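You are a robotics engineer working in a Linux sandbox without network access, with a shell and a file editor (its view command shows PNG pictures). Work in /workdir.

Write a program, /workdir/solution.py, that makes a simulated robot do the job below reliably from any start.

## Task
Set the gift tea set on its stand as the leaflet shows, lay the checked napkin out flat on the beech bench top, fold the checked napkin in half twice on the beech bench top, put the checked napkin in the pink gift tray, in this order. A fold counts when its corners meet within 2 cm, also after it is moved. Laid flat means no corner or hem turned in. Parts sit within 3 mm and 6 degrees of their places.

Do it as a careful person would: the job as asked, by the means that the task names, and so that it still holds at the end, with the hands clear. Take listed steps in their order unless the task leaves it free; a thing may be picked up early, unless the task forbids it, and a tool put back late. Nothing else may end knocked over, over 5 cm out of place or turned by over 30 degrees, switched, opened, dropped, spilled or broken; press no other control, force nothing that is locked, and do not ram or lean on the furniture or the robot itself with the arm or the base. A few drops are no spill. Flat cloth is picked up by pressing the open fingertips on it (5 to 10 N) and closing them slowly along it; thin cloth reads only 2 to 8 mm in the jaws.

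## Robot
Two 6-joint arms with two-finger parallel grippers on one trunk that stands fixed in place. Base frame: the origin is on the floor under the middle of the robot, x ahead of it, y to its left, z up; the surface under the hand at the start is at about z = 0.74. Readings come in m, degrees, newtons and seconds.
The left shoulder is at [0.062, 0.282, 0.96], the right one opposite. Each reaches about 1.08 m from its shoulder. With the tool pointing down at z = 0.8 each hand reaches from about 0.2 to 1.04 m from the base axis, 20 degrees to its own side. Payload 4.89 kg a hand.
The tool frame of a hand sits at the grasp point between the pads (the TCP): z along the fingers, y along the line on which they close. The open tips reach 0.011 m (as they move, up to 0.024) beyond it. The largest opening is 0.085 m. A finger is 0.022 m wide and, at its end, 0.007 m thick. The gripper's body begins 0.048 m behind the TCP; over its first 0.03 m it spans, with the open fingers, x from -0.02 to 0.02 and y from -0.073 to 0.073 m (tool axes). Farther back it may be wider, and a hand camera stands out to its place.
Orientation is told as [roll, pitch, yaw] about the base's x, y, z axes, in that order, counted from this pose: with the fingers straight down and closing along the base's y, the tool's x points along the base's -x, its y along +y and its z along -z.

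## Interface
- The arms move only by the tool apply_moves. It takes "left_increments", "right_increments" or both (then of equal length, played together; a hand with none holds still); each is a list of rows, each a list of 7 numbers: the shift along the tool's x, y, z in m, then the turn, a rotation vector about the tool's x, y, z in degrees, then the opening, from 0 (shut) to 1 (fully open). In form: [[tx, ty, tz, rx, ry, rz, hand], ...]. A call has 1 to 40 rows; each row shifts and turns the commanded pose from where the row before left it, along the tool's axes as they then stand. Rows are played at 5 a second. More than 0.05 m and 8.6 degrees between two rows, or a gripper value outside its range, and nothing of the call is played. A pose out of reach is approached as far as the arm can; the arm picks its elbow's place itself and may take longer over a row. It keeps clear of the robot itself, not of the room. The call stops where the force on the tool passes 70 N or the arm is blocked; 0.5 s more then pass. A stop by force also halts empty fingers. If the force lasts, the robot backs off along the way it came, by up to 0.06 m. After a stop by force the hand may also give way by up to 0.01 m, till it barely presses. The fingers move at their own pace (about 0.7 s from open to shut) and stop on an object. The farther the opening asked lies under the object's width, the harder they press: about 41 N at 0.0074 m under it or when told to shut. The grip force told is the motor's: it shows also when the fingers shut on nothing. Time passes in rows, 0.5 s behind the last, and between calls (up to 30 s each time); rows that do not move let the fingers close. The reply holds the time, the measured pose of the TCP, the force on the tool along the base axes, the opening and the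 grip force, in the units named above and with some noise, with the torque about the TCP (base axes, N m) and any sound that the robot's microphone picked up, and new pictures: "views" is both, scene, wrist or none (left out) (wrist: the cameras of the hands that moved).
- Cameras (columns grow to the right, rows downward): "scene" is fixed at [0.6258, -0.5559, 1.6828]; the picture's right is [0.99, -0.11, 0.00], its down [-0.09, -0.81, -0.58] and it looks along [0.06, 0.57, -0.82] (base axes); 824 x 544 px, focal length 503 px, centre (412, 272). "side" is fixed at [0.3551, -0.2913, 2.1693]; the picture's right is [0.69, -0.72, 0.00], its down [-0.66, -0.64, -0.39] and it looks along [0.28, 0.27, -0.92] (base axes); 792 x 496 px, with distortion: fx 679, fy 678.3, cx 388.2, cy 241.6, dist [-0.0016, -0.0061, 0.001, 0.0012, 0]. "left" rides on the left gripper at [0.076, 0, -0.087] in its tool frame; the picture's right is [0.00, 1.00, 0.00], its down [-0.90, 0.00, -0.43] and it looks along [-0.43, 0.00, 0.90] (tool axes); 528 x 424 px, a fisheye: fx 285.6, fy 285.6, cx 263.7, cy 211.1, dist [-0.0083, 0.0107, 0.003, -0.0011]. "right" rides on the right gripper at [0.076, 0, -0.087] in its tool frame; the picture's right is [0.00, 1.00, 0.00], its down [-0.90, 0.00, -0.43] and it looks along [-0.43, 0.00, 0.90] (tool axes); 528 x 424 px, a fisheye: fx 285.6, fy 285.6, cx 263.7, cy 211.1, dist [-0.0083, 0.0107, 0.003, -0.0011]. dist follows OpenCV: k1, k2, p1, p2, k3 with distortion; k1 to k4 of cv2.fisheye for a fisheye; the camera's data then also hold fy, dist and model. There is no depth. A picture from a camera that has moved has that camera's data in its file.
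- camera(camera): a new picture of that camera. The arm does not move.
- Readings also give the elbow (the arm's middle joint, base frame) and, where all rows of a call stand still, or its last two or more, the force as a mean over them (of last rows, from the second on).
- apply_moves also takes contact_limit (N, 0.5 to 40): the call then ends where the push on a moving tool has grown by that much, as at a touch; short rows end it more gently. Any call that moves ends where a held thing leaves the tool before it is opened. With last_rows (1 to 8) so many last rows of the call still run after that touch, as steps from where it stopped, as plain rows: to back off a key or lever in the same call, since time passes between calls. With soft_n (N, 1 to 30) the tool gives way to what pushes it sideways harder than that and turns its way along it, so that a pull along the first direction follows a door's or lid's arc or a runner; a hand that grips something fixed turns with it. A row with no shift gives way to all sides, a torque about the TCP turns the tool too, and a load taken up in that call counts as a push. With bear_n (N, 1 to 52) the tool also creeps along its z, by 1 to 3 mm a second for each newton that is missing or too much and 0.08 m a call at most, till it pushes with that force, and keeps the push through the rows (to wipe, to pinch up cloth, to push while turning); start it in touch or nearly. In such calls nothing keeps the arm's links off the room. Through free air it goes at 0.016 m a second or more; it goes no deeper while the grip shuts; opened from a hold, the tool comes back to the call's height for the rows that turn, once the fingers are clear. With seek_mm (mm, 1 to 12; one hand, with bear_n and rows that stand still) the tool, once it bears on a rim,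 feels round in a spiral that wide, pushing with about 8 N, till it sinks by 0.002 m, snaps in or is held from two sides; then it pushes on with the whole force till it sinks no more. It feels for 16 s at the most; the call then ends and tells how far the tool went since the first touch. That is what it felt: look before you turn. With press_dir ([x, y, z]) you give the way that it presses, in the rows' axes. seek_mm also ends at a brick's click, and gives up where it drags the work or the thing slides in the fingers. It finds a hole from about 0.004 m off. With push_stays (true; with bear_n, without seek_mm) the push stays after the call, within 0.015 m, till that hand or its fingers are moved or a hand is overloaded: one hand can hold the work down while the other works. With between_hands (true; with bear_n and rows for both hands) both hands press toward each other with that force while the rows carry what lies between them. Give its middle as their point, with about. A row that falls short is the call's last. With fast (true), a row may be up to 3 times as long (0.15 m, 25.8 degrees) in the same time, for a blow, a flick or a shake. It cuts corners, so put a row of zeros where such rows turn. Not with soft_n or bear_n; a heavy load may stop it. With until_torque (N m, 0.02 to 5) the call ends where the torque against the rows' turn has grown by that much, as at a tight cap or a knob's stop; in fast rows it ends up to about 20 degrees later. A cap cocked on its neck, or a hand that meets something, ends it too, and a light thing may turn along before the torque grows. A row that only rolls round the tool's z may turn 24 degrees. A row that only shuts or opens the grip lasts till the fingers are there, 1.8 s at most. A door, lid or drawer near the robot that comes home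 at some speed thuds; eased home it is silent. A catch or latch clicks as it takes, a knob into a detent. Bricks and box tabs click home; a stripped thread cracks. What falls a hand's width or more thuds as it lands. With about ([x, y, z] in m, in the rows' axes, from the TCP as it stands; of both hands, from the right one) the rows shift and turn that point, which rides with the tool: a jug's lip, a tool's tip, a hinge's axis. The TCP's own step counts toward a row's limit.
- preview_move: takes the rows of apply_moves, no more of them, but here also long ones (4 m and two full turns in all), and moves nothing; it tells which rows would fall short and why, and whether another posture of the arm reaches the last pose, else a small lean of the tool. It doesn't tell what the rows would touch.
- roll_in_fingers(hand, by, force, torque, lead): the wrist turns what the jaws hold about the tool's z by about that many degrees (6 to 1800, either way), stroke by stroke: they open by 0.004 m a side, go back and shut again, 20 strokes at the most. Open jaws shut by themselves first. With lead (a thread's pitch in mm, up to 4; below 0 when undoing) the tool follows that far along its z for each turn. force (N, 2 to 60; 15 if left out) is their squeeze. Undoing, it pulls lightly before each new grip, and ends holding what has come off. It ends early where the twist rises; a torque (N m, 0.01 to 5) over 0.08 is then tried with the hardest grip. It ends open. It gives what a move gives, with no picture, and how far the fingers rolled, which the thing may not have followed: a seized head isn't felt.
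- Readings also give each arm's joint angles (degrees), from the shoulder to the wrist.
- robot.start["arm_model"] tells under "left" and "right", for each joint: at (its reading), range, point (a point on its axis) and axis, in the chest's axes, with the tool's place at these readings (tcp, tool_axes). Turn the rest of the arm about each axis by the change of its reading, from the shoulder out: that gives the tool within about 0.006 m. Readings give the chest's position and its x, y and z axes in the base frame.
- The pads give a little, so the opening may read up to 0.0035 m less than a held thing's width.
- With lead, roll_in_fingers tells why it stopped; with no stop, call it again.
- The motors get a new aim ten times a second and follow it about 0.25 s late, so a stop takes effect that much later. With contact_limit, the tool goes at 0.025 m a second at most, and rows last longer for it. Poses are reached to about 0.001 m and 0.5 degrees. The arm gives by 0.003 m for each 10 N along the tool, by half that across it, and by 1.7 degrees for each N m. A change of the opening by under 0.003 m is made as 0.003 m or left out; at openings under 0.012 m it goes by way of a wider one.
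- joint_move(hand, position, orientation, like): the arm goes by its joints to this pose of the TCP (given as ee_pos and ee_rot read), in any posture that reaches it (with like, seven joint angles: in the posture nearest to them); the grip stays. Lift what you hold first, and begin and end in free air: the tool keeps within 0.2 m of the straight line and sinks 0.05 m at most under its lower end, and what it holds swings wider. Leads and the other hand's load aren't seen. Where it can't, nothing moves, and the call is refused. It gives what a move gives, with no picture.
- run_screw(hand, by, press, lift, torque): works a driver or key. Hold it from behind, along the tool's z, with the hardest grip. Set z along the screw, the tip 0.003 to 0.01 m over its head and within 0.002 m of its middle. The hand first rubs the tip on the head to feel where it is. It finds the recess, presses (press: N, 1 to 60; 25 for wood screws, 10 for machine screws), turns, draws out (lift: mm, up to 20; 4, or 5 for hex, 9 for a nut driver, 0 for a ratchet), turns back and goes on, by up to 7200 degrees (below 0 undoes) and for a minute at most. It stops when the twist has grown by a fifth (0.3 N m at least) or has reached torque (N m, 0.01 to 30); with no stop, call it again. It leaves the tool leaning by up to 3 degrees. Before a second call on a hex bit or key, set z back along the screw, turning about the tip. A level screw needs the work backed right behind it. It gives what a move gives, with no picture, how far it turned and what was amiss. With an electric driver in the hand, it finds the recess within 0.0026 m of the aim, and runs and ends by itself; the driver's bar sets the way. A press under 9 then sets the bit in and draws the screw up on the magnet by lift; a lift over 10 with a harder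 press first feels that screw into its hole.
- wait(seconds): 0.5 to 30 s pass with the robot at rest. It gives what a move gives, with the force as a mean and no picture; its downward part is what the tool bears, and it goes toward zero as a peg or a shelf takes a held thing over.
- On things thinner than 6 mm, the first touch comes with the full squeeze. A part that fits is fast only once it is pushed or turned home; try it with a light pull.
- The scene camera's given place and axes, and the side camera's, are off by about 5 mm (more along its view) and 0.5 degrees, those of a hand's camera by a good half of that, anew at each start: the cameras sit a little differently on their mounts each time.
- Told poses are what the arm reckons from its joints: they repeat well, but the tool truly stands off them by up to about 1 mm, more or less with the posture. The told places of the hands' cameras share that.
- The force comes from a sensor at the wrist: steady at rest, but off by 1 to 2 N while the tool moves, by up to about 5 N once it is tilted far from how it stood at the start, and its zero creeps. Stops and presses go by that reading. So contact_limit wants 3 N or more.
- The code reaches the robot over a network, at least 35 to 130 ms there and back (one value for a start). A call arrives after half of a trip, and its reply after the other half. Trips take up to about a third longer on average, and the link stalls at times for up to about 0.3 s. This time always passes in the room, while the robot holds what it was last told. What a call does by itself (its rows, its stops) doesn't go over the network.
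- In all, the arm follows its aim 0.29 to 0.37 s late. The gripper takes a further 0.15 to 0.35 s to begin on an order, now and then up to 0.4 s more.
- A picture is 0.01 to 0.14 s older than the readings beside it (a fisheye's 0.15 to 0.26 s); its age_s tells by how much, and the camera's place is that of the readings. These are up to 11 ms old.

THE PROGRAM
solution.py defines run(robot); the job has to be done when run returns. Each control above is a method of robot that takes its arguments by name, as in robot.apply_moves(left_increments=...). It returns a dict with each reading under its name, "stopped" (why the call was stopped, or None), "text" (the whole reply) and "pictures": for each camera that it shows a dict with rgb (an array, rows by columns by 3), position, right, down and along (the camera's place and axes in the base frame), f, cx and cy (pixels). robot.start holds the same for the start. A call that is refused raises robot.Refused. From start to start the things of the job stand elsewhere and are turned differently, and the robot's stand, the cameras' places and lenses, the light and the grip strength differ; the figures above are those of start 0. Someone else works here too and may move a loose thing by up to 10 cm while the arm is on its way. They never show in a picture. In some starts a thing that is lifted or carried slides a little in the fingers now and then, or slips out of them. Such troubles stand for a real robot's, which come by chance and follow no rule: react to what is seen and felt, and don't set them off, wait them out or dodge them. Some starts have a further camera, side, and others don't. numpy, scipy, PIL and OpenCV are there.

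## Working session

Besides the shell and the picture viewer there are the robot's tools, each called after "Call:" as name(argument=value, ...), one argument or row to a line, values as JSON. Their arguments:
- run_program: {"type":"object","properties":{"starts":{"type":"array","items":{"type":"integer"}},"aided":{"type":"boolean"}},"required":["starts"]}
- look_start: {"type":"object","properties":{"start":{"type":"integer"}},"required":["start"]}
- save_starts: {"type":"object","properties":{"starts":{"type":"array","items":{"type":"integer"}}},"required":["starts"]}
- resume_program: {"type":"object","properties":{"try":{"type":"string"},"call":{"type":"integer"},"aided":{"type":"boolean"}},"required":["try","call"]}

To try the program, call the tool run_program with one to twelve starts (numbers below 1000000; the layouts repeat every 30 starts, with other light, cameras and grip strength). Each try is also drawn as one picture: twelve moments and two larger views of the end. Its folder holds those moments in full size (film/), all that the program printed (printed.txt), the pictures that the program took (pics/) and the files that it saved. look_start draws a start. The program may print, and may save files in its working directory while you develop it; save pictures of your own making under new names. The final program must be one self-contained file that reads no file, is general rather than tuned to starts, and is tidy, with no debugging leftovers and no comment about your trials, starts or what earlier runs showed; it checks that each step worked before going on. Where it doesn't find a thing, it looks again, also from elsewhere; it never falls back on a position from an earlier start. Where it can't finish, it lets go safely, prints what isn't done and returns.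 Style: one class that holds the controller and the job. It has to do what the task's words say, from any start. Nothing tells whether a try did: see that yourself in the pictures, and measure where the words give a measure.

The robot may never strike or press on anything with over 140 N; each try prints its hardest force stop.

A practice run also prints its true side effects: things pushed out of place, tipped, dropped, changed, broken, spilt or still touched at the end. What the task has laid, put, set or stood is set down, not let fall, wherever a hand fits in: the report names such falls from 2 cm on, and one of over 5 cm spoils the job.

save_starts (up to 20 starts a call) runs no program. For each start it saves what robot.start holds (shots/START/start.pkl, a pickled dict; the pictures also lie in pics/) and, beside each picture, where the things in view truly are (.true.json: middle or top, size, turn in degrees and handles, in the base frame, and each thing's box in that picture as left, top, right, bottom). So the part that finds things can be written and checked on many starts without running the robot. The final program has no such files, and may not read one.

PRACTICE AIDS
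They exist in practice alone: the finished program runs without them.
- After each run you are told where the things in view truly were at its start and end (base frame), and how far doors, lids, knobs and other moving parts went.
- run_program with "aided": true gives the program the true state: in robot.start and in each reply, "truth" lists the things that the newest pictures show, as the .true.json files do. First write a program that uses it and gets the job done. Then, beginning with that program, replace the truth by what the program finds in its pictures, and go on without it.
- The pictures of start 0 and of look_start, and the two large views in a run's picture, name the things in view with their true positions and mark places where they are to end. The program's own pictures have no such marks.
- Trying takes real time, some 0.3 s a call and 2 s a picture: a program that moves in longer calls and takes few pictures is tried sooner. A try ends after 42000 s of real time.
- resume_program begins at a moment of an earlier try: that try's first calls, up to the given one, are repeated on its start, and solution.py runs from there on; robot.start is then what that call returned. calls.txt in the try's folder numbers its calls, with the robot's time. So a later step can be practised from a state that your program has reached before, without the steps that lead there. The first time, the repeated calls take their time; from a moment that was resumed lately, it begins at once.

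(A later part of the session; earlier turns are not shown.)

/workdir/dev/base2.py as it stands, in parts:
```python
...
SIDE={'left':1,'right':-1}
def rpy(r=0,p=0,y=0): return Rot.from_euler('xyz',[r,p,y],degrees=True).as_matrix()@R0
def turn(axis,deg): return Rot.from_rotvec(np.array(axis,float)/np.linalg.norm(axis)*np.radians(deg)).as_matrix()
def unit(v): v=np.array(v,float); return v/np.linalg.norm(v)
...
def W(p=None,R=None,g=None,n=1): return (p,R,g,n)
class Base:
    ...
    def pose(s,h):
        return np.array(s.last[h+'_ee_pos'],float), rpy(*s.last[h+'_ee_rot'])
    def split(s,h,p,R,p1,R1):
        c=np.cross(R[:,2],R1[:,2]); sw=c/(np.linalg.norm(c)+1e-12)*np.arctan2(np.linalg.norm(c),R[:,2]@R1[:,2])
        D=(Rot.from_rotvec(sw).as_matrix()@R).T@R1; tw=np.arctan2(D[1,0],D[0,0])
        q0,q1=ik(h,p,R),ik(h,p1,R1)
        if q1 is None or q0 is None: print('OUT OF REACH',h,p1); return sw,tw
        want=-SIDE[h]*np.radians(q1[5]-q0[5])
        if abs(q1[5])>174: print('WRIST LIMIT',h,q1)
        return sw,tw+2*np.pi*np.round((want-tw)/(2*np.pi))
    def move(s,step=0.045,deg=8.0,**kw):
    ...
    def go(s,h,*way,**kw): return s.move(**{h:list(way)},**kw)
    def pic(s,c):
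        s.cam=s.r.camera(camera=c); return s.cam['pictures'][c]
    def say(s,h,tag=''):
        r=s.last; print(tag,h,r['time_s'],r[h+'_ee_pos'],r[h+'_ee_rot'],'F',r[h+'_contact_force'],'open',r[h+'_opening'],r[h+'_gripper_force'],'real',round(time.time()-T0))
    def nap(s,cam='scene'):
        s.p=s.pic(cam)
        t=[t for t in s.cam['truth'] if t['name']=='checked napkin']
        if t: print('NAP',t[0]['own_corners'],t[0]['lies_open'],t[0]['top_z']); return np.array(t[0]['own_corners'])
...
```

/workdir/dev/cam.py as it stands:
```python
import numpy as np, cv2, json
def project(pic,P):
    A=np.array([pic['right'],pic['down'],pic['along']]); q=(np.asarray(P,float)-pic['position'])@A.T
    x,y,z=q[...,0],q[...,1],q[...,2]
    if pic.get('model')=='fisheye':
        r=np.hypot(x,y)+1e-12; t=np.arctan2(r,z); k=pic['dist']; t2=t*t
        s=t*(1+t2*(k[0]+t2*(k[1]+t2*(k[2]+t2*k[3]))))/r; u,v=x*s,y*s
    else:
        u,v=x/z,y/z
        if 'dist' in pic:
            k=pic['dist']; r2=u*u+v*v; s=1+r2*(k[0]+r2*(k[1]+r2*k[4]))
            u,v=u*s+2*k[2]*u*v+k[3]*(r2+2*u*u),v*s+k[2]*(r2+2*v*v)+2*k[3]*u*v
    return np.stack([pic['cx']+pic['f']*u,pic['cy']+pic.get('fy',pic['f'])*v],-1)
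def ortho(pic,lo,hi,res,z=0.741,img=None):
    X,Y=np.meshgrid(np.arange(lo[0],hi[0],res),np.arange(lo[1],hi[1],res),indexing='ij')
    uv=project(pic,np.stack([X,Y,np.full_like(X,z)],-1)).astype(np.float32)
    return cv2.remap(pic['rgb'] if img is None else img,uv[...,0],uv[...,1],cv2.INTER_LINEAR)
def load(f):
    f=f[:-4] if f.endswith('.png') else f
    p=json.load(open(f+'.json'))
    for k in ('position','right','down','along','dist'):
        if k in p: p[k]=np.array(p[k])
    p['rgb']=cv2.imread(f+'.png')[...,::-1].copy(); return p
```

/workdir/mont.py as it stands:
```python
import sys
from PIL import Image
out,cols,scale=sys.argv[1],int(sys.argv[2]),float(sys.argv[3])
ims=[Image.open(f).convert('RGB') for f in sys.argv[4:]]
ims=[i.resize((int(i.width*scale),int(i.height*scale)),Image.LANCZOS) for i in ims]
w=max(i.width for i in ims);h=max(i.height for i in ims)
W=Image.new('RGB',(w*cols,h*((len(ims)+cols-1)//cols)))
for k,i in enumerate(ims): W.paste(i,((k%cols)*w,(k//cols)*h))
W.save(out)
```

View /workdir/runs/013_start14/film.png

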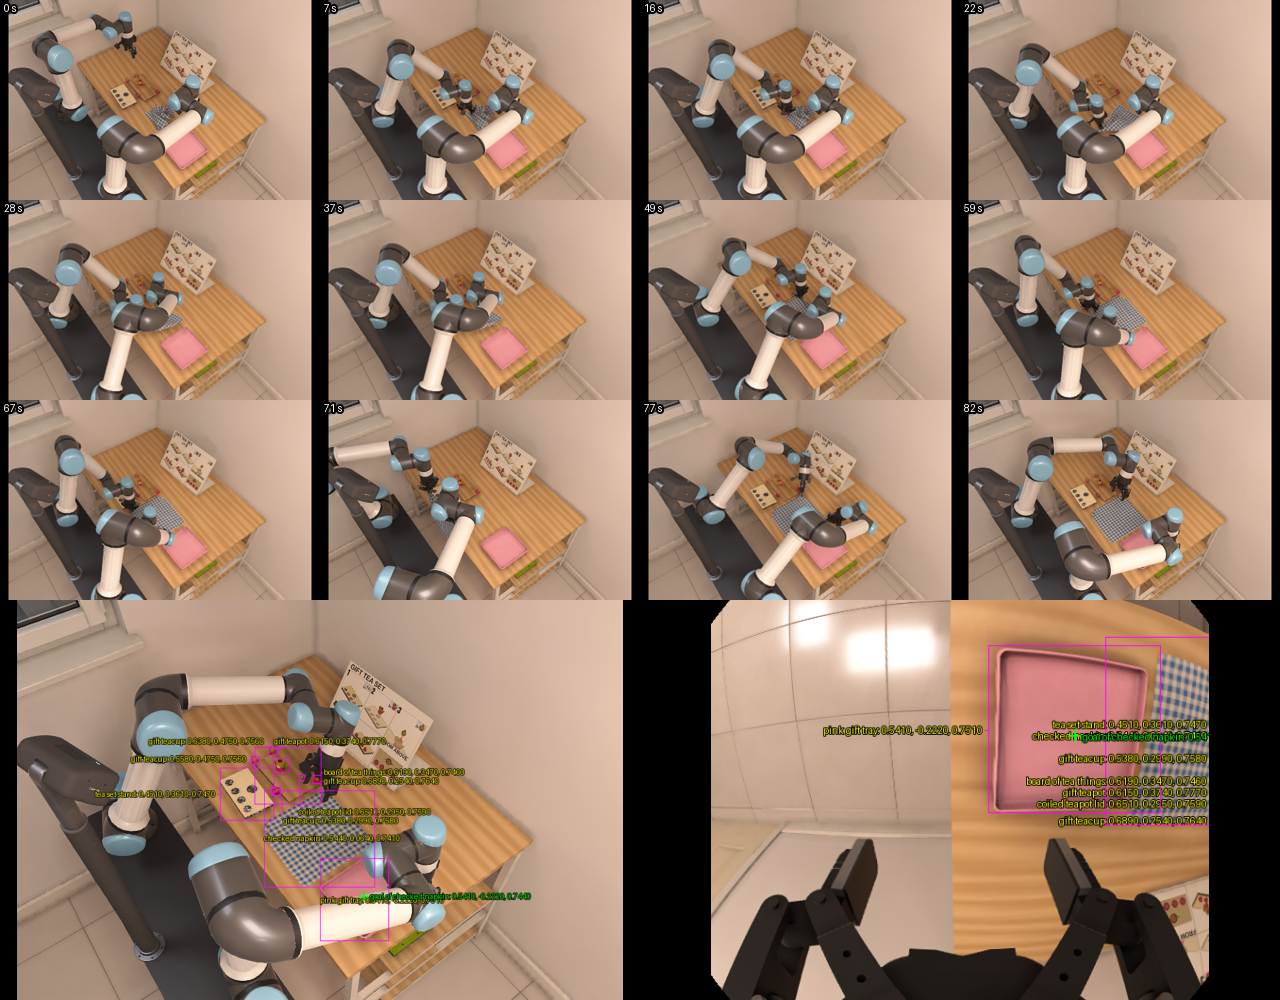

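```bash
cd /workdir; cat > dev/e8.py <<'E'
def shake(b,d,n):
    rows={}
    for h in SIDE:
        R=b.pose(h)[1]; v=[float(x) for x in R.T@np.array(d)]
        rows[h+'_increments']=[[*v,0,0,0,0],[*(-x for x in v),0,0,0,0]]*n+[[0]*7]*4
    b.last=b.r.apply_moves(**rows,fast=True); print(b.last['stopped'],b.last['time_s']); b.say('left'); b.say('right')
def run(robot):
    b=Base(robot)
    b.move(left=[W(n=15)],right=[W(n=15)]); b.nap()
    shake(b,[0,0,0.12],3); b.nap()
    shake(b,[0.06,0,0],3); b.nap()
    shake(b,[0.12,0,0.03],3); b.nap()
E
cat dev/base2.py dev/cam.py dev/e8.py > solution.py
```

```text
(no output)
```

Call:
resume_program(
  try="runs/013_start14",
  call=21,
  aided=true,
)

```text
start 14: the program ran to its end; ended at 83 s after 8 calls; force stops 0; side effects: ts napkin is still touched; picture: runs/014_start14/film.png
truly, at the start (base frame, m): tea set stand middle [0.451, 0.361, 0.747], turned -94.0 degrees; gift teapot middle [0.616, 0.373, 0.777], turned -64.0 degrees; coiled teapot lid middle [0.652, 0.293, 0.759], turned -90.0 degrees; gift teacup middle [0.558, 0.474, 0.756], turned 46.0 degrees; gift teacup middle [0.672, 0.244, 0.764], turned 33.0 degrees; gift teacup middle [0.538, 0.298, 0.758], turned -44.0 degrees; gift teacup middle [0.638, 0.474, 0.756], turned 50.0 degrees; checked napkin middle [0.566, 0.039, 0.757], its own corners [[0.507, 0.049, 0.741], [0.598, 0.01, 0.743], [0.658, 0.002, 0.741], [0.49, 0.145, 0.741]], 32% lying open; beech bench top top [0.73, 0.245, 0.74], turned -90.0 degrees; tray top [0.541, -0.222, 0.744], turned -89.0 degrees; pink gift tray middle [0.541, -0.222, 0.751], turned -89.0 degrees; board of tea things middle [0.62, 0.345, 0.746], turned -90.0 degrees
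truly, at the end (base frame, m): tea set stand middle [0.451, 0.361, 0.747], turned -94.0 degrees; gift teapot middle [0.616, 0.373, 0.777], turned -64.0 degrees; coiled teapot lid middle [0.652, 0.293, 0.759], turned -90.0 degrees; gift teacup middle [0.558, 0.474, 0.756], turned 46.0 degrees; gift teacup middle [0.672, 0.244, 0.764], turned 33.0 degrees; gift teacup middle [0.538, 0.298, 0.758], turned -44.0 degrees; gift teacup middle [0.638, 0.474, 0.756], turned 50.0 degrees; checked napkin middle [0.303, 0.065, 0.945], its own corners [[0.3, 0.184, 1.067], [0.302, -0.075, 1.086], [0.322, -0.072, 0.798], [0.313, 0.201, 0.824]], 13% lying open; beech bench top top [0.73, 0.245, 0.74], turned -90.0 degrees; tray top [0.541, -0.222, 0.744], turned -89.0 degrees; pink gift tray middle [0.541, -0.222, 0.751], turned -89.0 degrees
NAP [[0.3, 0.184, 1.067], [0.302, -0.075, 1.086], [0.297, -0.073, 0.797], [0.286, 0.196, 0.826]] 0.1 1.086
None 77.3
 left 77.3 [0.2997, 0.1852, 1.0913] [0.2, 0.5, -89.9] F [0.2, -0.9, -0.1] open 0.0017 27.9 real 99
 right 77.3 [0.3016, -0.0752, 1.092] [0.3, 0.7, 90.0] F [1.0, 1.1, -0.2] open 0.0017 9.6 real 99
NAP [[0.3, 0.184, 1.067], [0.302, -0.075, 1.086], [0.295, -0.073, 0.797], [0.288, 0.197, 0.826]] 0.1 1.086
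None 80.1
 left 80.1 [0.2998, 0.1851, 1.0912] [0.2, 0.5, -89.9] F [0.0, 0.1, -0.6] open 0.0017 27.8 real 115
 right 80.1 [0.3015, -0.0757, 1.0918] [0.3, 0.7, 90.0] F [0.7, 1.4, -0.8] open 0.0017 9.4 real 115
NAP [[0.3, 0.184, 1.067], [0.302, -0.075, 1.086], [0.313, -0.072, 0.798], [0.309, 0.199, 0.825]] 0.11 1.086
None 82.9
 left 82.9 [0.3002, 0.1852, 1.0913] [0.0, 0.6, -89.9] F [-0.3, -0.1, -0.7] open 0.0017 28.4 real 130
 right 82.9 [0.3017, -0.0753, 1.0922] [0.3, 0.7, 90.0] F [0.7, 1.1, -0.2] open 0.0017 9.2 real 130
NAP [[0.3, 0.184, 1.067], [0.302, -0.075, 1.086], [0.328, -0.071, 0.799], [0.312, 0.202, 0.825]] 0.14 1.086
```

```bash
cd /workdir; cat > dev/e8.py <<'E'
def lookat(c,yaw,pitch,dist):
    R=rpy(0,pitch,yaw); along=R@np.array([-0.43,0,0.90]); cam=np.array(c)-along*dist
    return cam-R@np.array([0.076,0,-0.087]),R
def run(robot):
    b=Base(robot); c=[0.415,0.195,0.745]
    for yaw,pitch,d in ((0,25,0.16),(0,-20,0.15),(-90,-20,0.15),(150,-20,0.15)):
        p,R=lookat(c,yaw,pitch,d); b.go('left',W([p[0],p[1],0.86],R,1),W(p,n=3)); b.nap('left'); b.go('left',W([p[0],p[1],0.86]))
E
cat dev/base2.py dev/cam.py dev/e8.py > solution.py
```

```text
(no output)
```

Call:
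resume_program(
  try="runs/013_start14",
  call=28,
  aided=true,
)

```text
start 14: the program ran to its end; ended at 102 s after 12 calls; force stops 0; side effects: none; picture: runs/015_start14/film.png
truly, at the start (base frame, m): tea set stand middle [0.451, 0.361, 0.747], turned -94.0 degrees; gift teapot middle [0.616, 0.373, 0.777], turned -64.0 degrees; coiled teapot lid middle [0.652, 0.293, 0.759], turned -90.0 degrees; gift teacup middle [0.558, 0.474, 0.756], turned 46.0 degrees; gift teacup middle [0.672, 0.244, 0.764], turned 33.0 degrees; gift teacup middle [0.538, 0.298, 0.758], turned -44.0 degrees; gift teacup middle [0.638, 0.474, 0.756], turned 50.0 degrees; checked napkin middle [0.566, 0.039, 0.757], its own corners [[0.507, 0.049, 0.741], [0.598, 0.01, 0.743], [0.658, 0.002, 0.741], [0.49, 0.145, 0.741]], 32% lying open; beech bench top top [0.73, 0.245, 0.74], turned -90.0 degrees; tray top [0.541, -0.222, 0.744], turned -89.0 degrees; pink gift tray middle [0.541, -0.222, 0.751], turned -89.0 degrees; board of tea things middle [0.62, 0.345, 0.746], turned -90.0 degrees
truly, at the end (base frame, m): tea set stand middle [0.451, 0.361, 0.747], turned -94.0 degrees; gift teapot middle [0.615, 0.374, 0.777], turned -64.0 degrees; coiled teapot lid middle [0.651, 0.295, 0.759], turned -90.0 degrees; gift teacup middle [0.558, 0.475, 0.756], turned 46.0 degrees; gift teacup middle [0.689, 0.254, 0.764], turned 40.0 degrees; gift teacup middle [0.538, 0.299, 0.758], turned -43.0 degrees; gift teacup middle [0.638, 0.475, 0.756], turned 48.0 degrees; checked napkin middle [0.544, 0.064, 0.741], its own corners [[0.686, 0.203, 0.752], [0.689, -0.087, 0.741], [0.397, -0.077, 0.743], [0.425, 0.188, 0.755]], 97% lying open; beech bench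 top top [0.73, 0.245, 0.74], turned -90.0 degrees; tray top [0.541, -0.222, 0.744], turned -89.0 degrees; board of tea things middle [0.619, 0.347, 0.746], turned -90.0 degrees; pink gift tray middle [0.541, -0.222, 0.751], turned -89.0 degrees
NAP [[0.686, 0.203, 0.752], [0.689, -0.087, 0.741], [0.397, -0.077, 0.743], [0.425, 0.188, 0.755]] 0.97 0.755
NAP [[0.686, 0.203, 0.752], [0.689, -0.087, 0.741], [0.397, -0.077, 0.743], [0.425, 0.188, 0.755]] 0.97 0.755
NAP [[0.686, 0.203, 0.752], [0.689, -0.087, 0.741], [0.397, -0.077, 0.743], [0.425, 0.188, 0.755]] 0.97 0.755
NAP [[0.686, 0.203, 0.752], [0.689, -0.087, 0.741], [0.397, -0.077, 0.743], [0.425, 0.188, 0.755]] 0.97 0.755
```

```bash
cd /workdir; python3 mont.py v/a.png 2 1.2 runs/015_start14/pics/*left.png; ls runs/015_start14/pics
```

```text
041_left.json
041_left.png
044_left.json
044_left.png
047_left.json
047_left.png
051_left.json
051_left.png
055_left.json
055_left.png
```

View /workdir/v/a.png

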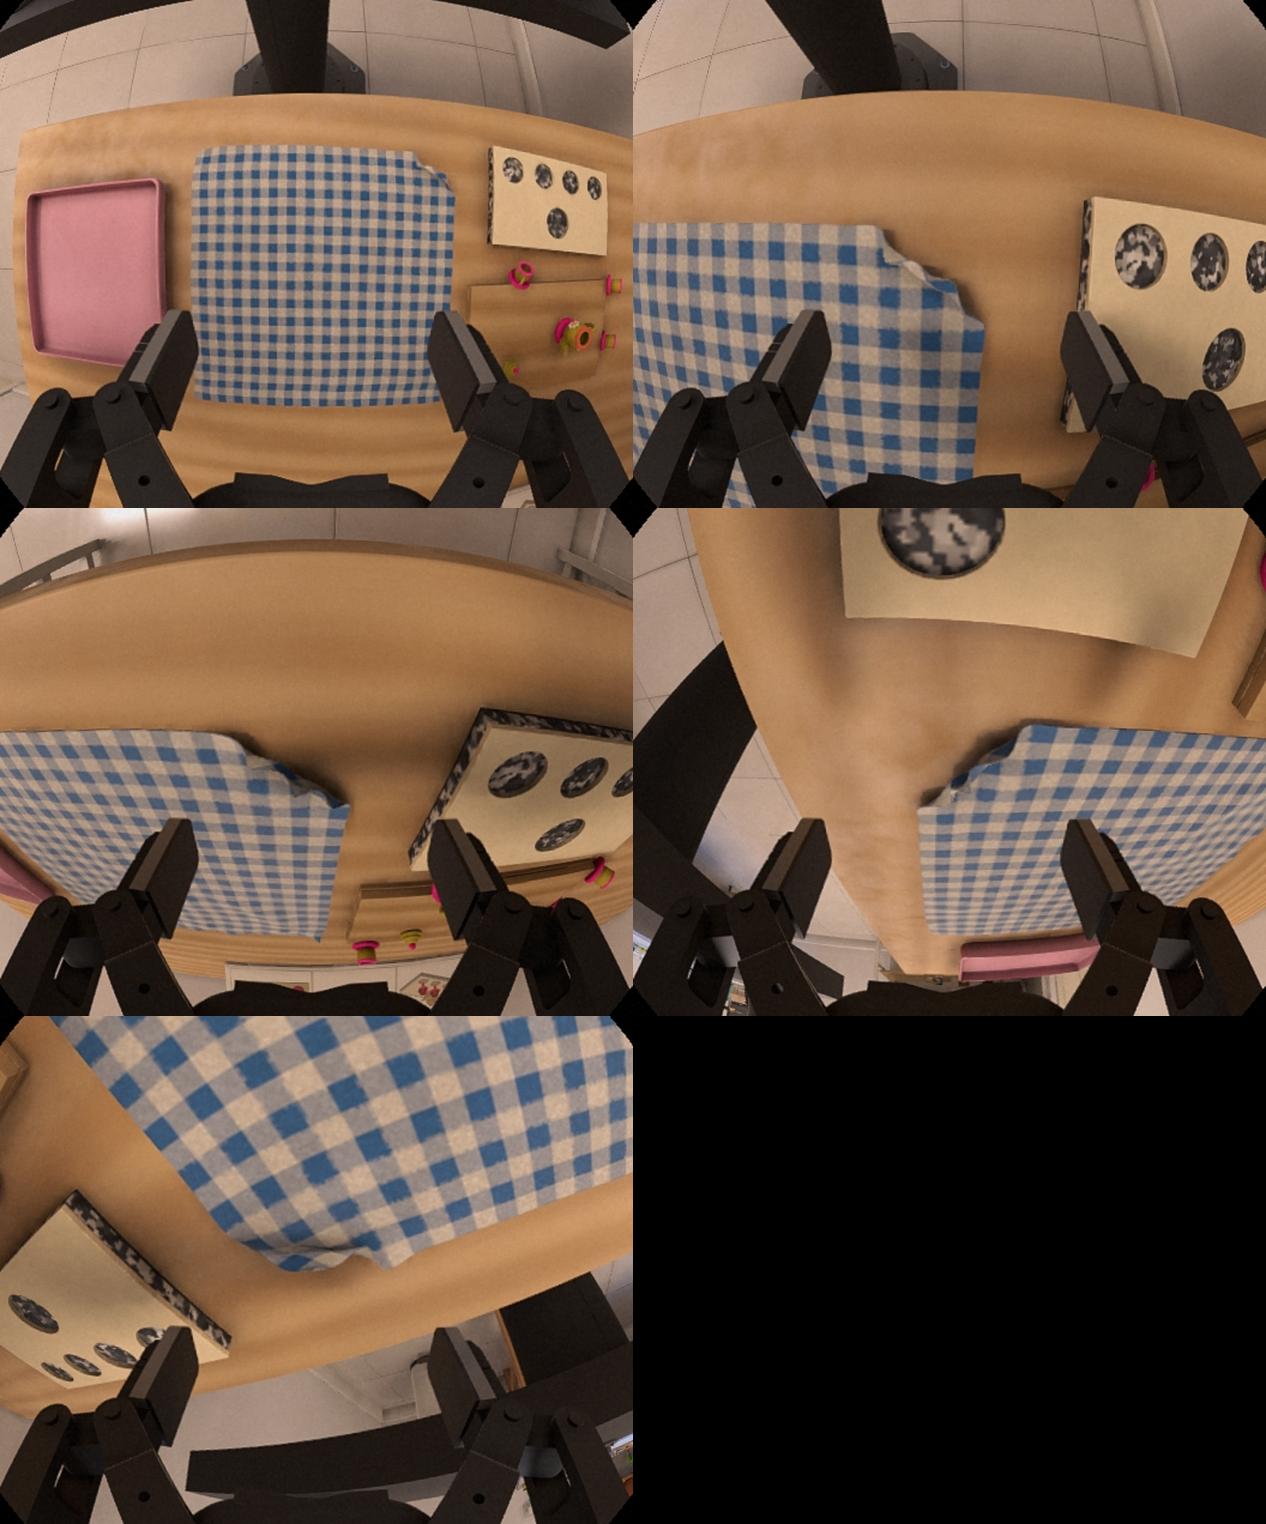

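```bash
cd /workdir; cat > dev/e8.py <<'E'
Z=np.array([0,0,1.])
def tool(inward,lean=0,cam=None):
    d=unit([inward[0],inward[1],0]); x=np.cross(d,-Z)
    if x[:2]@np.array(cam)<0: x=-x
    R=np.column_stack([x,np.cross(-Z,x),-Z])
    return turn(np.cross(-Z,d),lean)@R
def at(xy,z,R): return np.array([xy[0],xy[1],z])-0.024*R[:,2]
def run(robot):
    b=Base(robot); c=np.array([0.394,0.213]); d=unit([1,-1])
    Rl=tool(d,0,(1,1)); Rr=rpy(0,0,90)
    b.move(left=[W(at(c+0.07*d,0.85,Rl),Rl,0)],right=[W(at(c+0.30*d,0.85,Rr),Rr,0)])
    b.go('right',W(at(c+0.30*d,0.745,Rr))); b.go('right',W(n=5),bear_n=12,push_stays=True); b.say('right')
    for f in (3,8):
        b.go('left',W(at(c+0.07*d,0.8,Rl)),W(at(c+0.07*d,0.744,Rl)))
        p=b.pose('left')[0]
        b.go('left',W(n=4),W(p-0.08*np.array([*d,0])),step=0.006,bear_n=f); b.say('left')
        b.go('left',W(at(c+0.0*d,0.85,Rl),n=5),W(n=3)); b.nap('left')
E
cat dev/base2.py dev/cam.py dev/e8.py > solution.py
```

```text
(no output)
```

Call:
resume_program(
  try="runs/013_start14",
  call=28,
  aided=true,
)

```text
start 14: the program ran to its end; ended at 105 s after 11 calls; force stops 0; side effects: ts napkin is still touched; picture: runs/016_start14/film.png
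truly, at the start (base frame, m): tea set stand middle [0.451, 0.361, 0.747], turned -94.0 degrees; gift teapot middle [0.616, 0.373, 0.777], turned -64.0 degrees; coiled teapot lid middle [0.652, 0.293, 0.759], turned -90.0 degrees; gift teacup middle [0.558, 0.474, 0.756], turned 46.0 degrees; gift teacup middle [0.672, 0.244, 0.764], turned 33.0 degrees; gift teacup middle [0.538, 0.298, 0.758], turned -44.0 degrees; gift teacup middle [0.638, 0.474, 0.756], turned 50.0 degrees; checked napkin middle [0.566, 0.039, 0.757], its own corners [[0.507, 0.049, 0.741], [0.598, 0.01, 0.743], [0.658, 0.002, 0.741], [0.49, 0.145, 0.741]], 32% lying open; beech bench top top [0.73, 0.245, 0.74], turned -90.0 degrees; tray top [0.541, -0.222, 0.744], turned -89.0 degrees; pink gift tray middle [0.541, -0.222, 0.751], turned -89.0 degrees; board of tea things middle [0.62, 0.345, 0.746], turned -90.0 degrees
truly, at the end (base frame, m): tea set stand middle [0.451, 0.361, 0.747], turned -94.0 degrees; gift teapot middle [0.615, 0.374, 0.777], turned -64.0 degrees; coiled teapot lid middle [0.651, 0.295, 0.759], turned -90.0 degrees; gift teacup middle [0.558, 0.475, 0.756], turned 46.0 degrees; gift teacup middle [0.689, 0.254, 0.764], turned 40.0 degrees; gift teacup middle [0.538, 0.299, 0.758], turned -43.0 degrees; gift teacup middle [0.638, 0.475, 0.756], turned 48.0 degrees; checked napkin middle [0.571, 0.053, 0.744], its own corners [[0.662, 0.191, 0.75], [0.691, -0.079, 0.741], [0.41, -0.053, 0.742], [0.485, 0.195, 0.746]], 72% lying open; beech bench top top [0.73, 0.245, 0.74], turned -90.0 degrees; tray top [0.541, -0.222, 0.744], turned -89.0 degrees; pink gift tray middle [0.541, -0.222, 0.751], turned -89.0 degrees; board of tea things middle [0.619, 0.347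, 0.746], turned -90.0 degrees; log house lawn middle [0.69, -0.245, 0.449], turned -90.0 degrees; tea set leaflet middle [0.969, 0.266, 0.873], turned -87.0 degrees
 right 89.1 [0.6064, 0.0013, 0.7647] [0.0, 0.2, 89.9] F [0.8, -1.1, 11.8] open 0.0 21.6 real 10
 left 94.9 [0.3876, 0.2194, 0.7657] [0.1, 0.0, -135.0] F [3.1, -2.3, 2.3] open 0.0 22.8 real 36
NAP [[0.612, 0.211, 0.751], [0.679, -0.07, 0.741], [0.395, -0.01, 0.744], [0.391, 0.23, 0.841]] 0.75 0.858
 left 103.0 [0.387, 0.221, 0.764] [0.0, -0.1, -135.0] F [0.2, -1.1, 4.7] open 0.0 22.9 real 75
NAP [[0.662, 0.191, 0.75], [0.691, -0.079, 0.741], [0.41, -0.053, 0.742], [0.485, 0.195, 0.746]] 0.72 0.766
```

```bash
cd /workdir; ls runs/016_start14/pics; python3 mont.py v/a.png 2 1.0 $(ls runs/016_start14/pics/*left.png | tail -2)
```

```text
042_left.json
042_left.png
051_left.json
051_left.png
056_left.json
056_left.png
```

View /workdir/v/a.png

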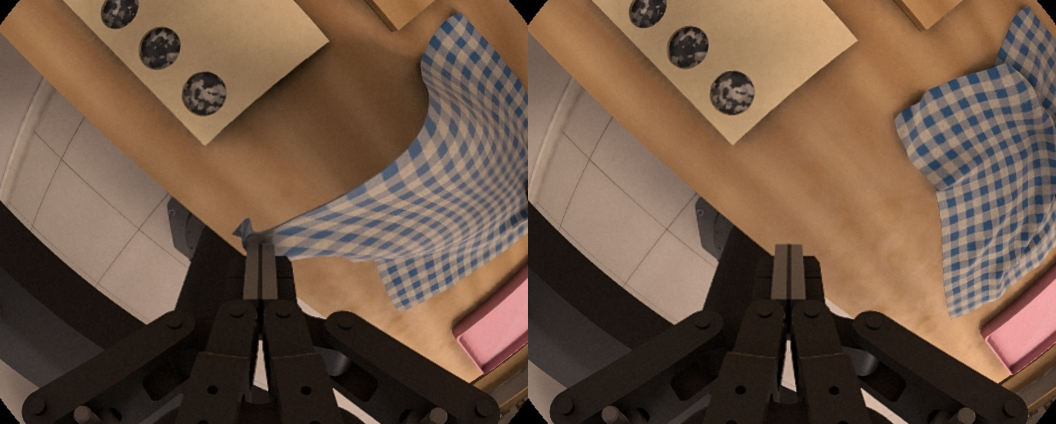

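```bash
cd /workdir; sed -i 's/W(at(c+0.07\*d,0.85,Rl),Rl,0)/W(at(c+0.07*d,0.85,Rl),Rl,0.25)/; s/W(at(c+0.30\*d,0.85,Rr),Rr,0)/W(at(c+0.30*d,0.85,Rr),Rr,0.25)/; s/p-0.08\*np/p-0.10*np/' dev/e8.py; cat dev/base2.py dev/cam.py dev/e8.py > solution.py
```

```text
(no output)
```

Call:
resume_program(
  try="runs/013_start14",
  call=28,
  aided=true,
)

```text
start 14: the program ran to its end; ended at 107 s after 11 calls; force stops 0; side effects: ts napkin is still touched; picture: runs/017_start14/film.png
truly, at the start (base frame, m): tea set stand middle [0.451, 0.361, 0.747], turned -94.0 degrees; gift teapot middle [0.616, 0.373, 0.777], turned -64.0 degrees; coiled teapot lid middle [0.652, 0.293, 0.759], turned -90.0 degrees; gift teacup middle [0.558, 0.474, 0.756], turned 46.0 degrees; gift teacup middle [0.672, 0.244, 0.764], turned 33.0 degrees; gift teacup middle [0.538, 0.298, 0.758], turned -44.0 degrees; gift teacup middle [0.638, 0.474, 0.756], turned 50.0 degrees; checked napkin middle [0.566, 0.039, 0.757], its own corners [[0.507, 0.049, 0.741], [0.598, 0.01, 0.743], [0.658, 0.002, 0.741], [0.49, 0.145, 0.741]], 32% lying open; beech bench top top [0.73, 0.245, 0.74], turned -90.0 degrees; tray top [0.541, -0.222, 0.744], turned -89.0 degrees; pink gift tray middle [0.541, -0.222, 0.751], turned -89.0 degrees; board of tea things middle [0.62, 0.345, 0.746], turned -90.0 degrees
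truly, at the end (base frame, m): tea set stand middle [0.451, 0.361, 0.747], turned -94.0 degrees; gift teapot middle [0.615, 0.374, 0.777], turned -64.0 degrees; coiled teapot lid middle [0.651, 0.295, 0.759], turned -90.0 degrees; gift teacup middle [0.558, 0.475, 0.756], turned 46.0 degrees; gift teacup middle [0.689, 0.254, 0.764], turned 40.0 degrees; gift teacup middle [0.538, 0.299, 0.758], turned -43.0 degrees; gift teacup middle [0.638, 0.475, 0.756], turned 48.0 degrees; checked napkin middle [0.57, 0.045, 0.744], its own corners [[0.695, 0.189, 0.749], [0.69, -0.077, 0.741], [0.42, -0.085, 0.742], [0.476, 0.175, 0.746]], 75% lying open; beech bench top top [0.73, 0.245, 0.74], turned -90.0 degrees; tray top [0.541, -0.222, 0.744], turned -89.0 degrees; pink gift tray middle [0.541, -0.222, 0.751], turned -89.0 degrees; board of tea things middle [0.619, 0.347, 0.746], turned -90.0 degrees; log house lawn middle [0.69, -0.245, 0.449], turned -90.0 degrees; tea set leaflet middle [0.969, 0.266, 0.873], turned -87.0 degrees
 right 89.1 [0.6069, 0.0006, 0.7651] [0.0, 0.1, 90.1] F [0.5, -0.7, 11.9] open 0.0209 0.0 real 8
 left 95.5 [0.3751, 0.2325, 0.7656] [0.4, 0.1, -135.3] F [6.3, -6.9, 2.7] open 0.0229 0.1 real 25
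NAP [[0.61, 0.209, 0.752], [0.678, -0.072, 0.741], [0.392, -0.01, 0.743], [0.388, 0.228, 0.845]] 0.75 0.858
 left 104.2 [0.3743, 0.2332, 0.7651] [0.6, 0.1, -134.8] F [5.2, -4.2, 6.4] open 0.022 3.5 real 47
NAP [[0.695, 0.189, 0.749], [0.69, -0.077, 0.741], [0.42, -0.085, 0.742], [0.476, 0.175, 0.746]] 0.75 0.766
```

```bash
cd /workdir; python3 - <<'E'
from PIL import Image
import glob
f=sorted(glob.glob('runs/017_start14/pics/*left.png'))[-2:]
a=Image.open(f[0]).crop((190,170,350,310)).resize((640,560),Image.LANCZOS); b=Image.open(f[1]).crop((330,30,490,170)).resize((640,560),Image.LANCZOS)
W=Image.new('RGB',(1280,560)); W.paste(a,(0,0)); W.paste(b,(640,0)); W.save('v/a.png')
E
```

```text
(no output)
```

View /workdir/v/a.png

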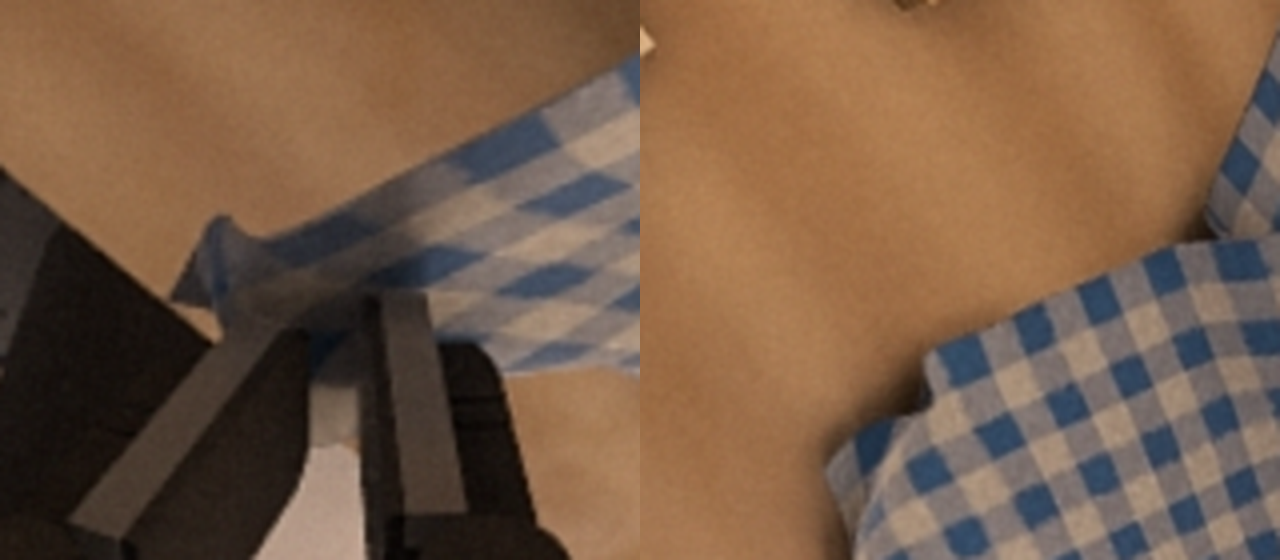

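```bash
cd /workdir; cat > dev/e9.py <<'E'
Z=np.array([0,0,1.])
def tool(inward,lean=0,cam=None):
    d=unit([inward[0],inward[1],0]); x=np.cross(d,-Z)
    if x[:2]@np.array(cam)<0: x=-x
    R=np.column_stack([x,np.cross(-Z,x),-Z])
    return turn(np.cross(-Z,d),lean)@R
def at(xy,z,R): return np.array([xy[0],xy[1],z])-0.024*R[:,2]
def corners(b,cam):
    b.pic(cam); return np.array([t for t in b.cam['truth'] if t['name']=='checked napkin'][0]['own_corners'])
def run(robot):
    b=Base(robot); h='right'
    b.go('left',W([0.5,0.4,1.05],rpy()))
    C=corners(b,'scene')
    for n,(k,L,s,gf) in enumerate([(k,*v) for v in [(0.027,0.012,0),(0.035,0.016,0),(0.035,0.030,0),(0.043,0.020,0.035),(0.043,0.020,0),(0.055,0.026,0)] for k in (1,2)]):
        c=C[k,:2]; d=unit(C[:,:2].mean(0)-c); R=tool(d,0,(0,-1))
        a=L/2+0.002; g=2*a/0.085; m=c+(L-a)*d; e=c+s*d
        b.go(h,W(at(m,0.80,R),R,g),W(at(m,0.7435,R)))
        p=b.pose(h)[0]; sh=np.array([*(e-m),0])
        b.go(h,W(n=4),W(p+sh*0.8,g=0.12,n=4),W(p+sh,g=gf),bear_n=7)
        b.go(h,W(at(e,0.775,R),n=3)); C1=corners(b,h); r=b.last
        txt=f"{n} k{k} L{L} s{s} gf{gf} open {r[h+'_opening']} {r[h+'_gripper_force']} tip above tips {C1[k,2]-0.775:.3f}"
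        R1=tool(d,40,(0,-1))
        b.go(h,W(at(c+0.008*d,0.752,R1),R1),W(g=0.16),W(at(c-0.025*d,0.76,R1),n=2),W(at(c,0.80,R),R,0.5),step=0.02)
        C=corners(b,h)
        print(txt,'after z',C[k,2],'sides',np.round([np.linalg.norm(C[k]-C[(k+j)%4]) for j in (1,2,3)],3))
E
cat dev/base2.py dev/cam.py dev/e9.py > solution.py
```

```text
(no output)
```

Call:
resume_program(
  try="runs/013_start14",
  call=28,
  aided=true,
)

```text
start 14: the program ran to its end; ended at 309 s after 74 calls; force stops 0; side effects: ts tray was pushed out of place; ts tray is still touched; ts napkin is still touched; picture: runs/018_start14/film.png
truly, at the start (base frame, m): tea set stand middle [0.451, 0.361, 0.747], turned -94.0 degrees; gift teapot middle [0.616, 0.373, 0.777], turned -64.0 degrees; coiled teapot lid middle [0.652, 0.293, 0.759], turned -90.0 degrees; gift teacup middle [0.558, 0.474, 0.756], turned 46.0 degrees; gift teacup middle [0.672, 0.244, 0.764], turned 33.0 degrees; gift teacup middle [0.538, 0.298, 0.758], turned -44.0 degrees; gift teacup middle [0.638, 0.474, 0.756], turned 50.0 degrees; checked napkin middle [0.566, 0.039, 0.757], its own corners [[0.507, 0.049, 0.741], [0.598, 0.01, 0.743], [0.658, 0.002, 0.741], [0.49, 0.145, 0.741]], 32% lying open; beech bench top top [0.73, 0.245, 0.74], turned -90.0 degrees; tray top [0.541, -0.222, 0.744], turned -89.0 degrees; pink gift tray middle [0.541, -0.222, 0.751], turned -89.0 degrees; board of tea things middle [0.62, 0.345, 0.746], turned -90.0 degrees
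truly, at the end (base frame, m): tea set stand middle [0.451, 0.361, 0.747], turned -94.0 degrees; gift teapot middle [0.615, 0.374, 0.777], turned -64.0 degrees; coiled teapot lid middle [0.651, 0.295, 0.759], turned -90.0 degrees; gift teacup middle [0.558, 0.475, 0.756], turned 46.0 degrees; gift teacup middle [0.689, 0.254, 0.764], turned 40.0 degrees; gift teacup middle [0.538, 0.299, 0.758], turned -43.0 degrees; gift teacup middle [0.638, 0.475, 0.756], turned 48.0 degrees; checked napkin middle [0.546, -0.075, 0.742], its own corners [[0.685, 0.067, 0.751], [0.677, -0.201, 0.741], [0.405, -0.168, 0.778], [0.423, 0.038, 0.755]], 89% lying open; beech bench top top [0.73, 0.245, 0.74], turned -90.0 degrees; tray top [0.473, -0.322, 0.744], turned -113.0 degrees; pink gift tray middle [0.473, -0.322, 0.751], turned -113.0 degrees; board of tea things middle [0.619, 0.347, 0.746], turned -90.0 degrees
0 k1 L0.027 s0.012 gf0 open 0.0017 27.0 tip above tips -0.004 after z 0.741 sides [0.284 0.369 0.28 ]
1 k2 L0.027 s0.012 gf0 open 0.0 0.0 tip above tips -0.021 after z 0.752 sides [0.262 0.398 0.281]
2 k1 L0.035 s0.016 gf0 open 0.0023 9.4 tip above tips -0.002 after z 0.741 sides [0.265 0.353 0.272]
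3 k2 L0.035 s0.016 gf0 open 0.002 6.5 tip above tips 0.012 after z 0.747 sides [0.262 0.396 0.259]
4 k1 L0.035 s0.03 gf0 open 0.0023 4.5 tip above tips 0.000 after z 0.741 sides [0.256 0.346 0.269]
5 k2 L0.035 s0.03 gf0 open 0.002 9.2 tip above tips 0.009 after z 0.754 sides [0.251 0.388 0.26 ]
6 k1 L0.043 s0.02 gf0.035 open 0.0023 0.1 tip above tips -0.010 after z 0.748 sides [0.266 0.36  0.279]
7 k2 L0.043 s0.02 gf0.035 open 0.0023 3.4 tip above tips 0.007 after z 0.762 sides [0.248 0.393 0.267]
8 k1 L0.043 s0.02 gf0 open 0.0029 6.3 tip above tips -0.004 after z 0.743 sides [0.263 0.35  0.272]
9 k2 L0.043 s0.02 gf0 open 0.0023 6.8 tip above tips 0.005 after z 0.783 sides [0.234 0.381 0.268]
10 k1 L0.055 s0.026 gf0 open 0.0029 6.3 tip above tips 0.015 after z 0.753 sides [0.262 0.344 0.264]
SHORT right [ 0.42  -0.191  0.824] [ 0.4125 -0.1972  0.7784] 
11 k2 L0.055 s0.026 gf0 open 0.0012 27.6 tip above tips 0.004 after z 0.778 sides [0.208 0.367 0.276]
```

```bash
cd /workdir; python3 - <<'E'
from PIL import Image
import glob
f=sorted(glob.glob('runs/018_start14/pics/*right.png')); print(len(f)); f=f[-24:]
W=Image.new('RGB',(6*220,4*220))
for i in range(12):
    W.paste(Image.open(f[2*i]).crop((204,170,324,290)).resize((220,220),Image.LANCZOS),((i//2)*220,(i%2)*440))
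    W.paste(Image.open(f[2*i+1]).crop((184,110,344,270)).resize((220,220),Image.LANCZOS),((i//2)*220,(i%2)*440+220))
W.save('v/a.png')
E
```

```text
24
```

View /workdir/v/a.png

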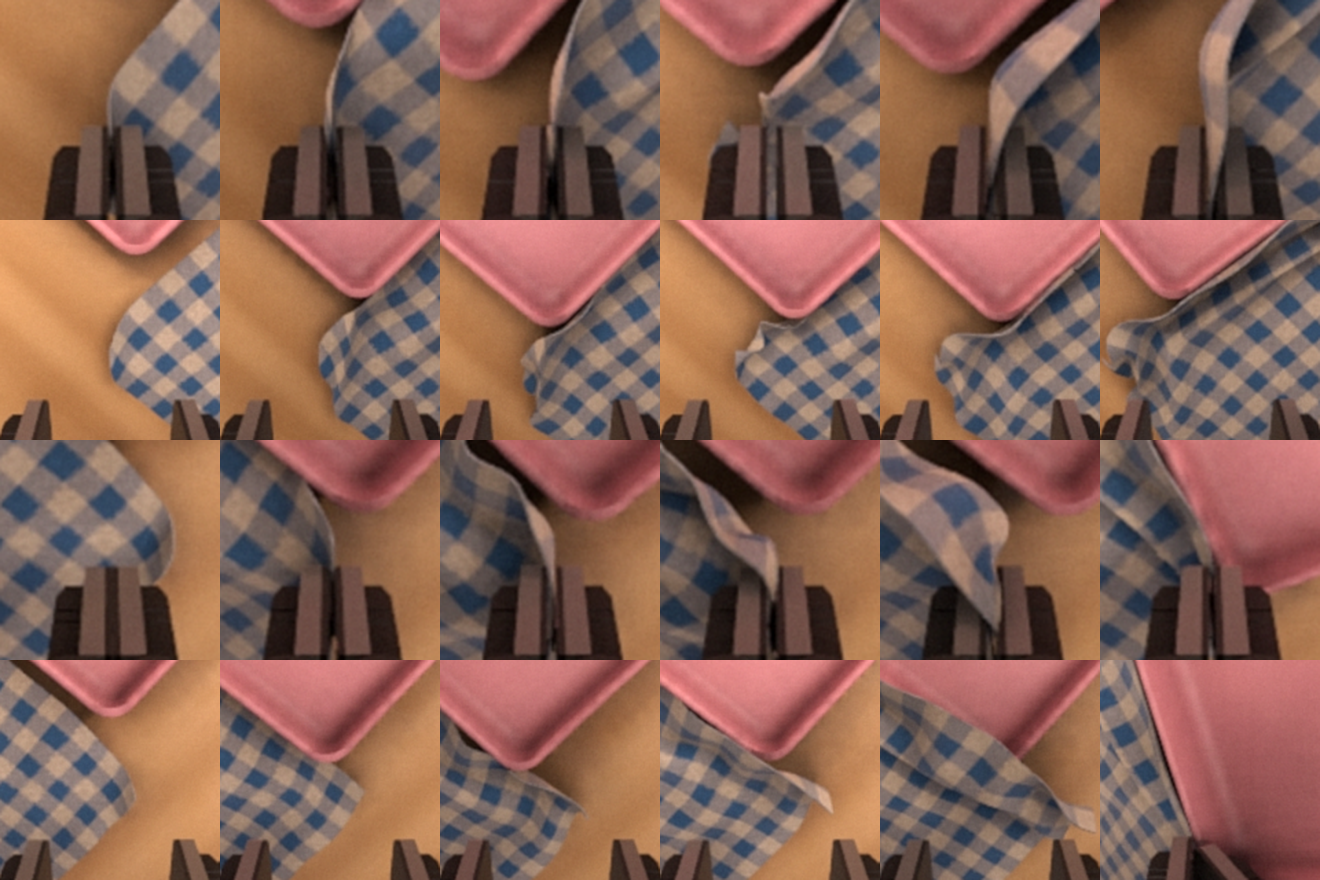

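```bash
cd /workdir; python3 - <<'E'
s=open('dev/e9.py').read().split('def run')[0]
open('dev/tools.py','w').write(s)
E
cat > dev/e10.py <<'E'
def run(robot):
    b=Base(robot); h='left'
    C=corners(b,'scene'); print(C)
    c=C[0,:2]; d=unit([-1,-1]); R=tool(d,0,(-1,1))
    for f,ins in ((5,0.004),(20,0.006),(20,0.016)):
        b.go(h,W(at(c+ins*d,0.80,R),R,0),W(at(c+ins*d,0.744,R)),step=0.02)
        b.go(h,W(n=12),bear_n=f); b.go(h,W(at(c,0.80,R)),W(n=5)); print(f,corners(b,h)[0])
    c=np.array([0.394,0.213]); d=unit([1,-1]); Rr=rpy(0,0,90); Rl=tool(d,35,(1,1))
    b.move(left=[W([0.55,0.25,0.9]),W(at(c+0.07*d,0.85,Rl),Rl,0.0)],right=[W(),W(at(c+0.30*d,0.85,Rr),Rr,0.25)])
    b.go('right',W(at(c+0.30*d,0.745,Rr))); b.go('right',W(n=5),bear_n=12,push_stays=True)
    for z in (0.750,0.747,0.7455,0.744):
        b.go(h,W(at(c+0.07*d,0.78,Rl)),W(at(c+0.07*d,z+0.004,Rl)))
        b.go(h,W(at(c-0.01*d,z+0.004,Rl)),step=0.008); F=b.last['left_contact_force']
        b.go(h,W(at(c-0.01*d,0.78,Rl)),W(n=3)); print(z,F,corners(b,h)[3])
E
cat dev/base2.py dev/cam.py dev/tools.py dev/e10.py > solution.py
```

```text
(no output)
```

Call:
resume_program(
  try="runs/013_start14",
  call=28,
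  aided=true,
)

```text
start 14: the program ran to its end; ended at 129 s after 32 calls; force stops 0; side effects: ts napkin is still touched; picture: runs/019_start14/film.png
truly, at the start (base frame, m): tea set stand middle [0.451, 0.361, 0.747], turned -94.0 degrees; gift teapot middle [0.616, 0.373, 0.777], turned -64.0 degrees; coiled teapot lid middle [0.652, 0.293, 0.759], turned -90.0 degrees; gift teacup middle [0.558, 0.474, 0.756], turned 46.0 degrees; gift teacup middle [0.672, 0.244, 0.764], turned 33.0 degrees; gift teacup middle [0.538, 0.298, 0.758], turned -44.0 degrees; gift teacup middle [0.638, 0.474, 0.756], turned 50.0 degrees; checked napkin middle [0.566, 0.039, 0.757], its own corners [[0.507, 0.049, 0.741], [0.598, 0.01, 0.743], [0.658, 0.002, 0.741], [0.49, 0.145, 0.741]], 32% lying open; beech bench top top [0.73, 0.245, 0.74], turned -90.0 degrees; tray top [0.541, -0.222, 0.744], turned -89.0 degrees; pink gift tray middle [0.541, -0.222, 0.751], turned -89.0 degrees; board of tea things middle [0.62, 0.345, 0.746], turned -90.0 degrees
truly, at the end (base frame, m): tea set stand middle [0.451, 0.361, 0.747], turned -94.0 degrees; gift teapot middle [0.615, 0.374, 0.777], turned -64.0 degrees; coiled teapot lid middle [0.651, 0.295, 0.759], turned -90.0 degrees; gift teacup middle [0.558, 0.475, 0.756], turned 46.0 degrees; gift teacup middle [0.689, 0.254, 0.764], turned 40.0 degrees; gift teacup middle [0.538, 0.299, 0.758], turned -43.0 degrees; gift teacup middle [0.638, 0.475, 0.756], turned 48.0 degrees; checked napkin middle [0.544, 0.066, 0.741], its own corners [[0.69, 0.208, 0.747], [0.689, -0.087, 0.741], [0.397, -0.075, 0.743], [0.404, 0.211, 0.748]], 99% lying open; beech bench top top [0.73, 0.245, 0.74],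 turned -90.0 degrees; tray top [0.541, -0.222, 0.744], turned -89.0 degrees; pink gift tray middle [0.541, -0.222, 0.751], turned -89.0 degrees; board of tea things middle [0.619, 0.347, 0.746], turned -90.0 degrees; log house lawn middle [0.69, -0.245, 0.449], turned -90.0 degrees; tea set leaflet middle [0.969, 0.266, 0.873], turned -87.0 degrees
[[ 0.686  0.203  0.752]
 [ 0.689 -0.087  0.741]
 [ 0.397 -0.077  0.743]
 [ 0.425  0.188  0.755]]
5 [0.69  0.205 0.747]
SHORT left [0.686 0.203 0.824] [0.6856 0.2034 0.8146] 
20 [0.691 0.205 0.747]
SHORT left [0.686 0.203 0.824] [0.6849 0.2034 0.8153] 
20 [0.692 0.206 0.746]
SHORT left [0.37719502 0.22980498 0.77365965] [0.4021 0.2046 0.7739] 
SHORT left [0.37719502 0.22980498 0.79965965] [0.4022 0.2046 0.774 ] 
0.75 [0.4, 0.3, -1.2] [0.421 0.191 0.757]
SHORT left [0.37719502 0.22980498 0.77065965] [0.4018 0.2052 0.7705] 
SHORT left [0.37719502 0.22980498 0.79965965] [0.4019 0.2051 0.7705] 
0.747 [0.3, 0.7, -0.5] [0.41  0.201 0.747]
SHORT left [0.37719502 0.22980498 0.76915965] [0.4014 0.2054 0.7694] 
SHORT left [0.37719502 0.22980498 0.79965965] [0.4014 0.2054 0.7694] 
0.7455 [0.7, 0.9, -0.4] [0.406 0.209 0.746]
SHORT left [0.37719502 0.22980498 0.76765965] [0.401  0.2056 0.7674] 
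SHORT left [0.37719502 0.22980498 0.79965965] [0.4011 0.2056 0.7675] 
0.744 [0.6, 0.2, -0.6] [0.404 0.211 0.748]
```

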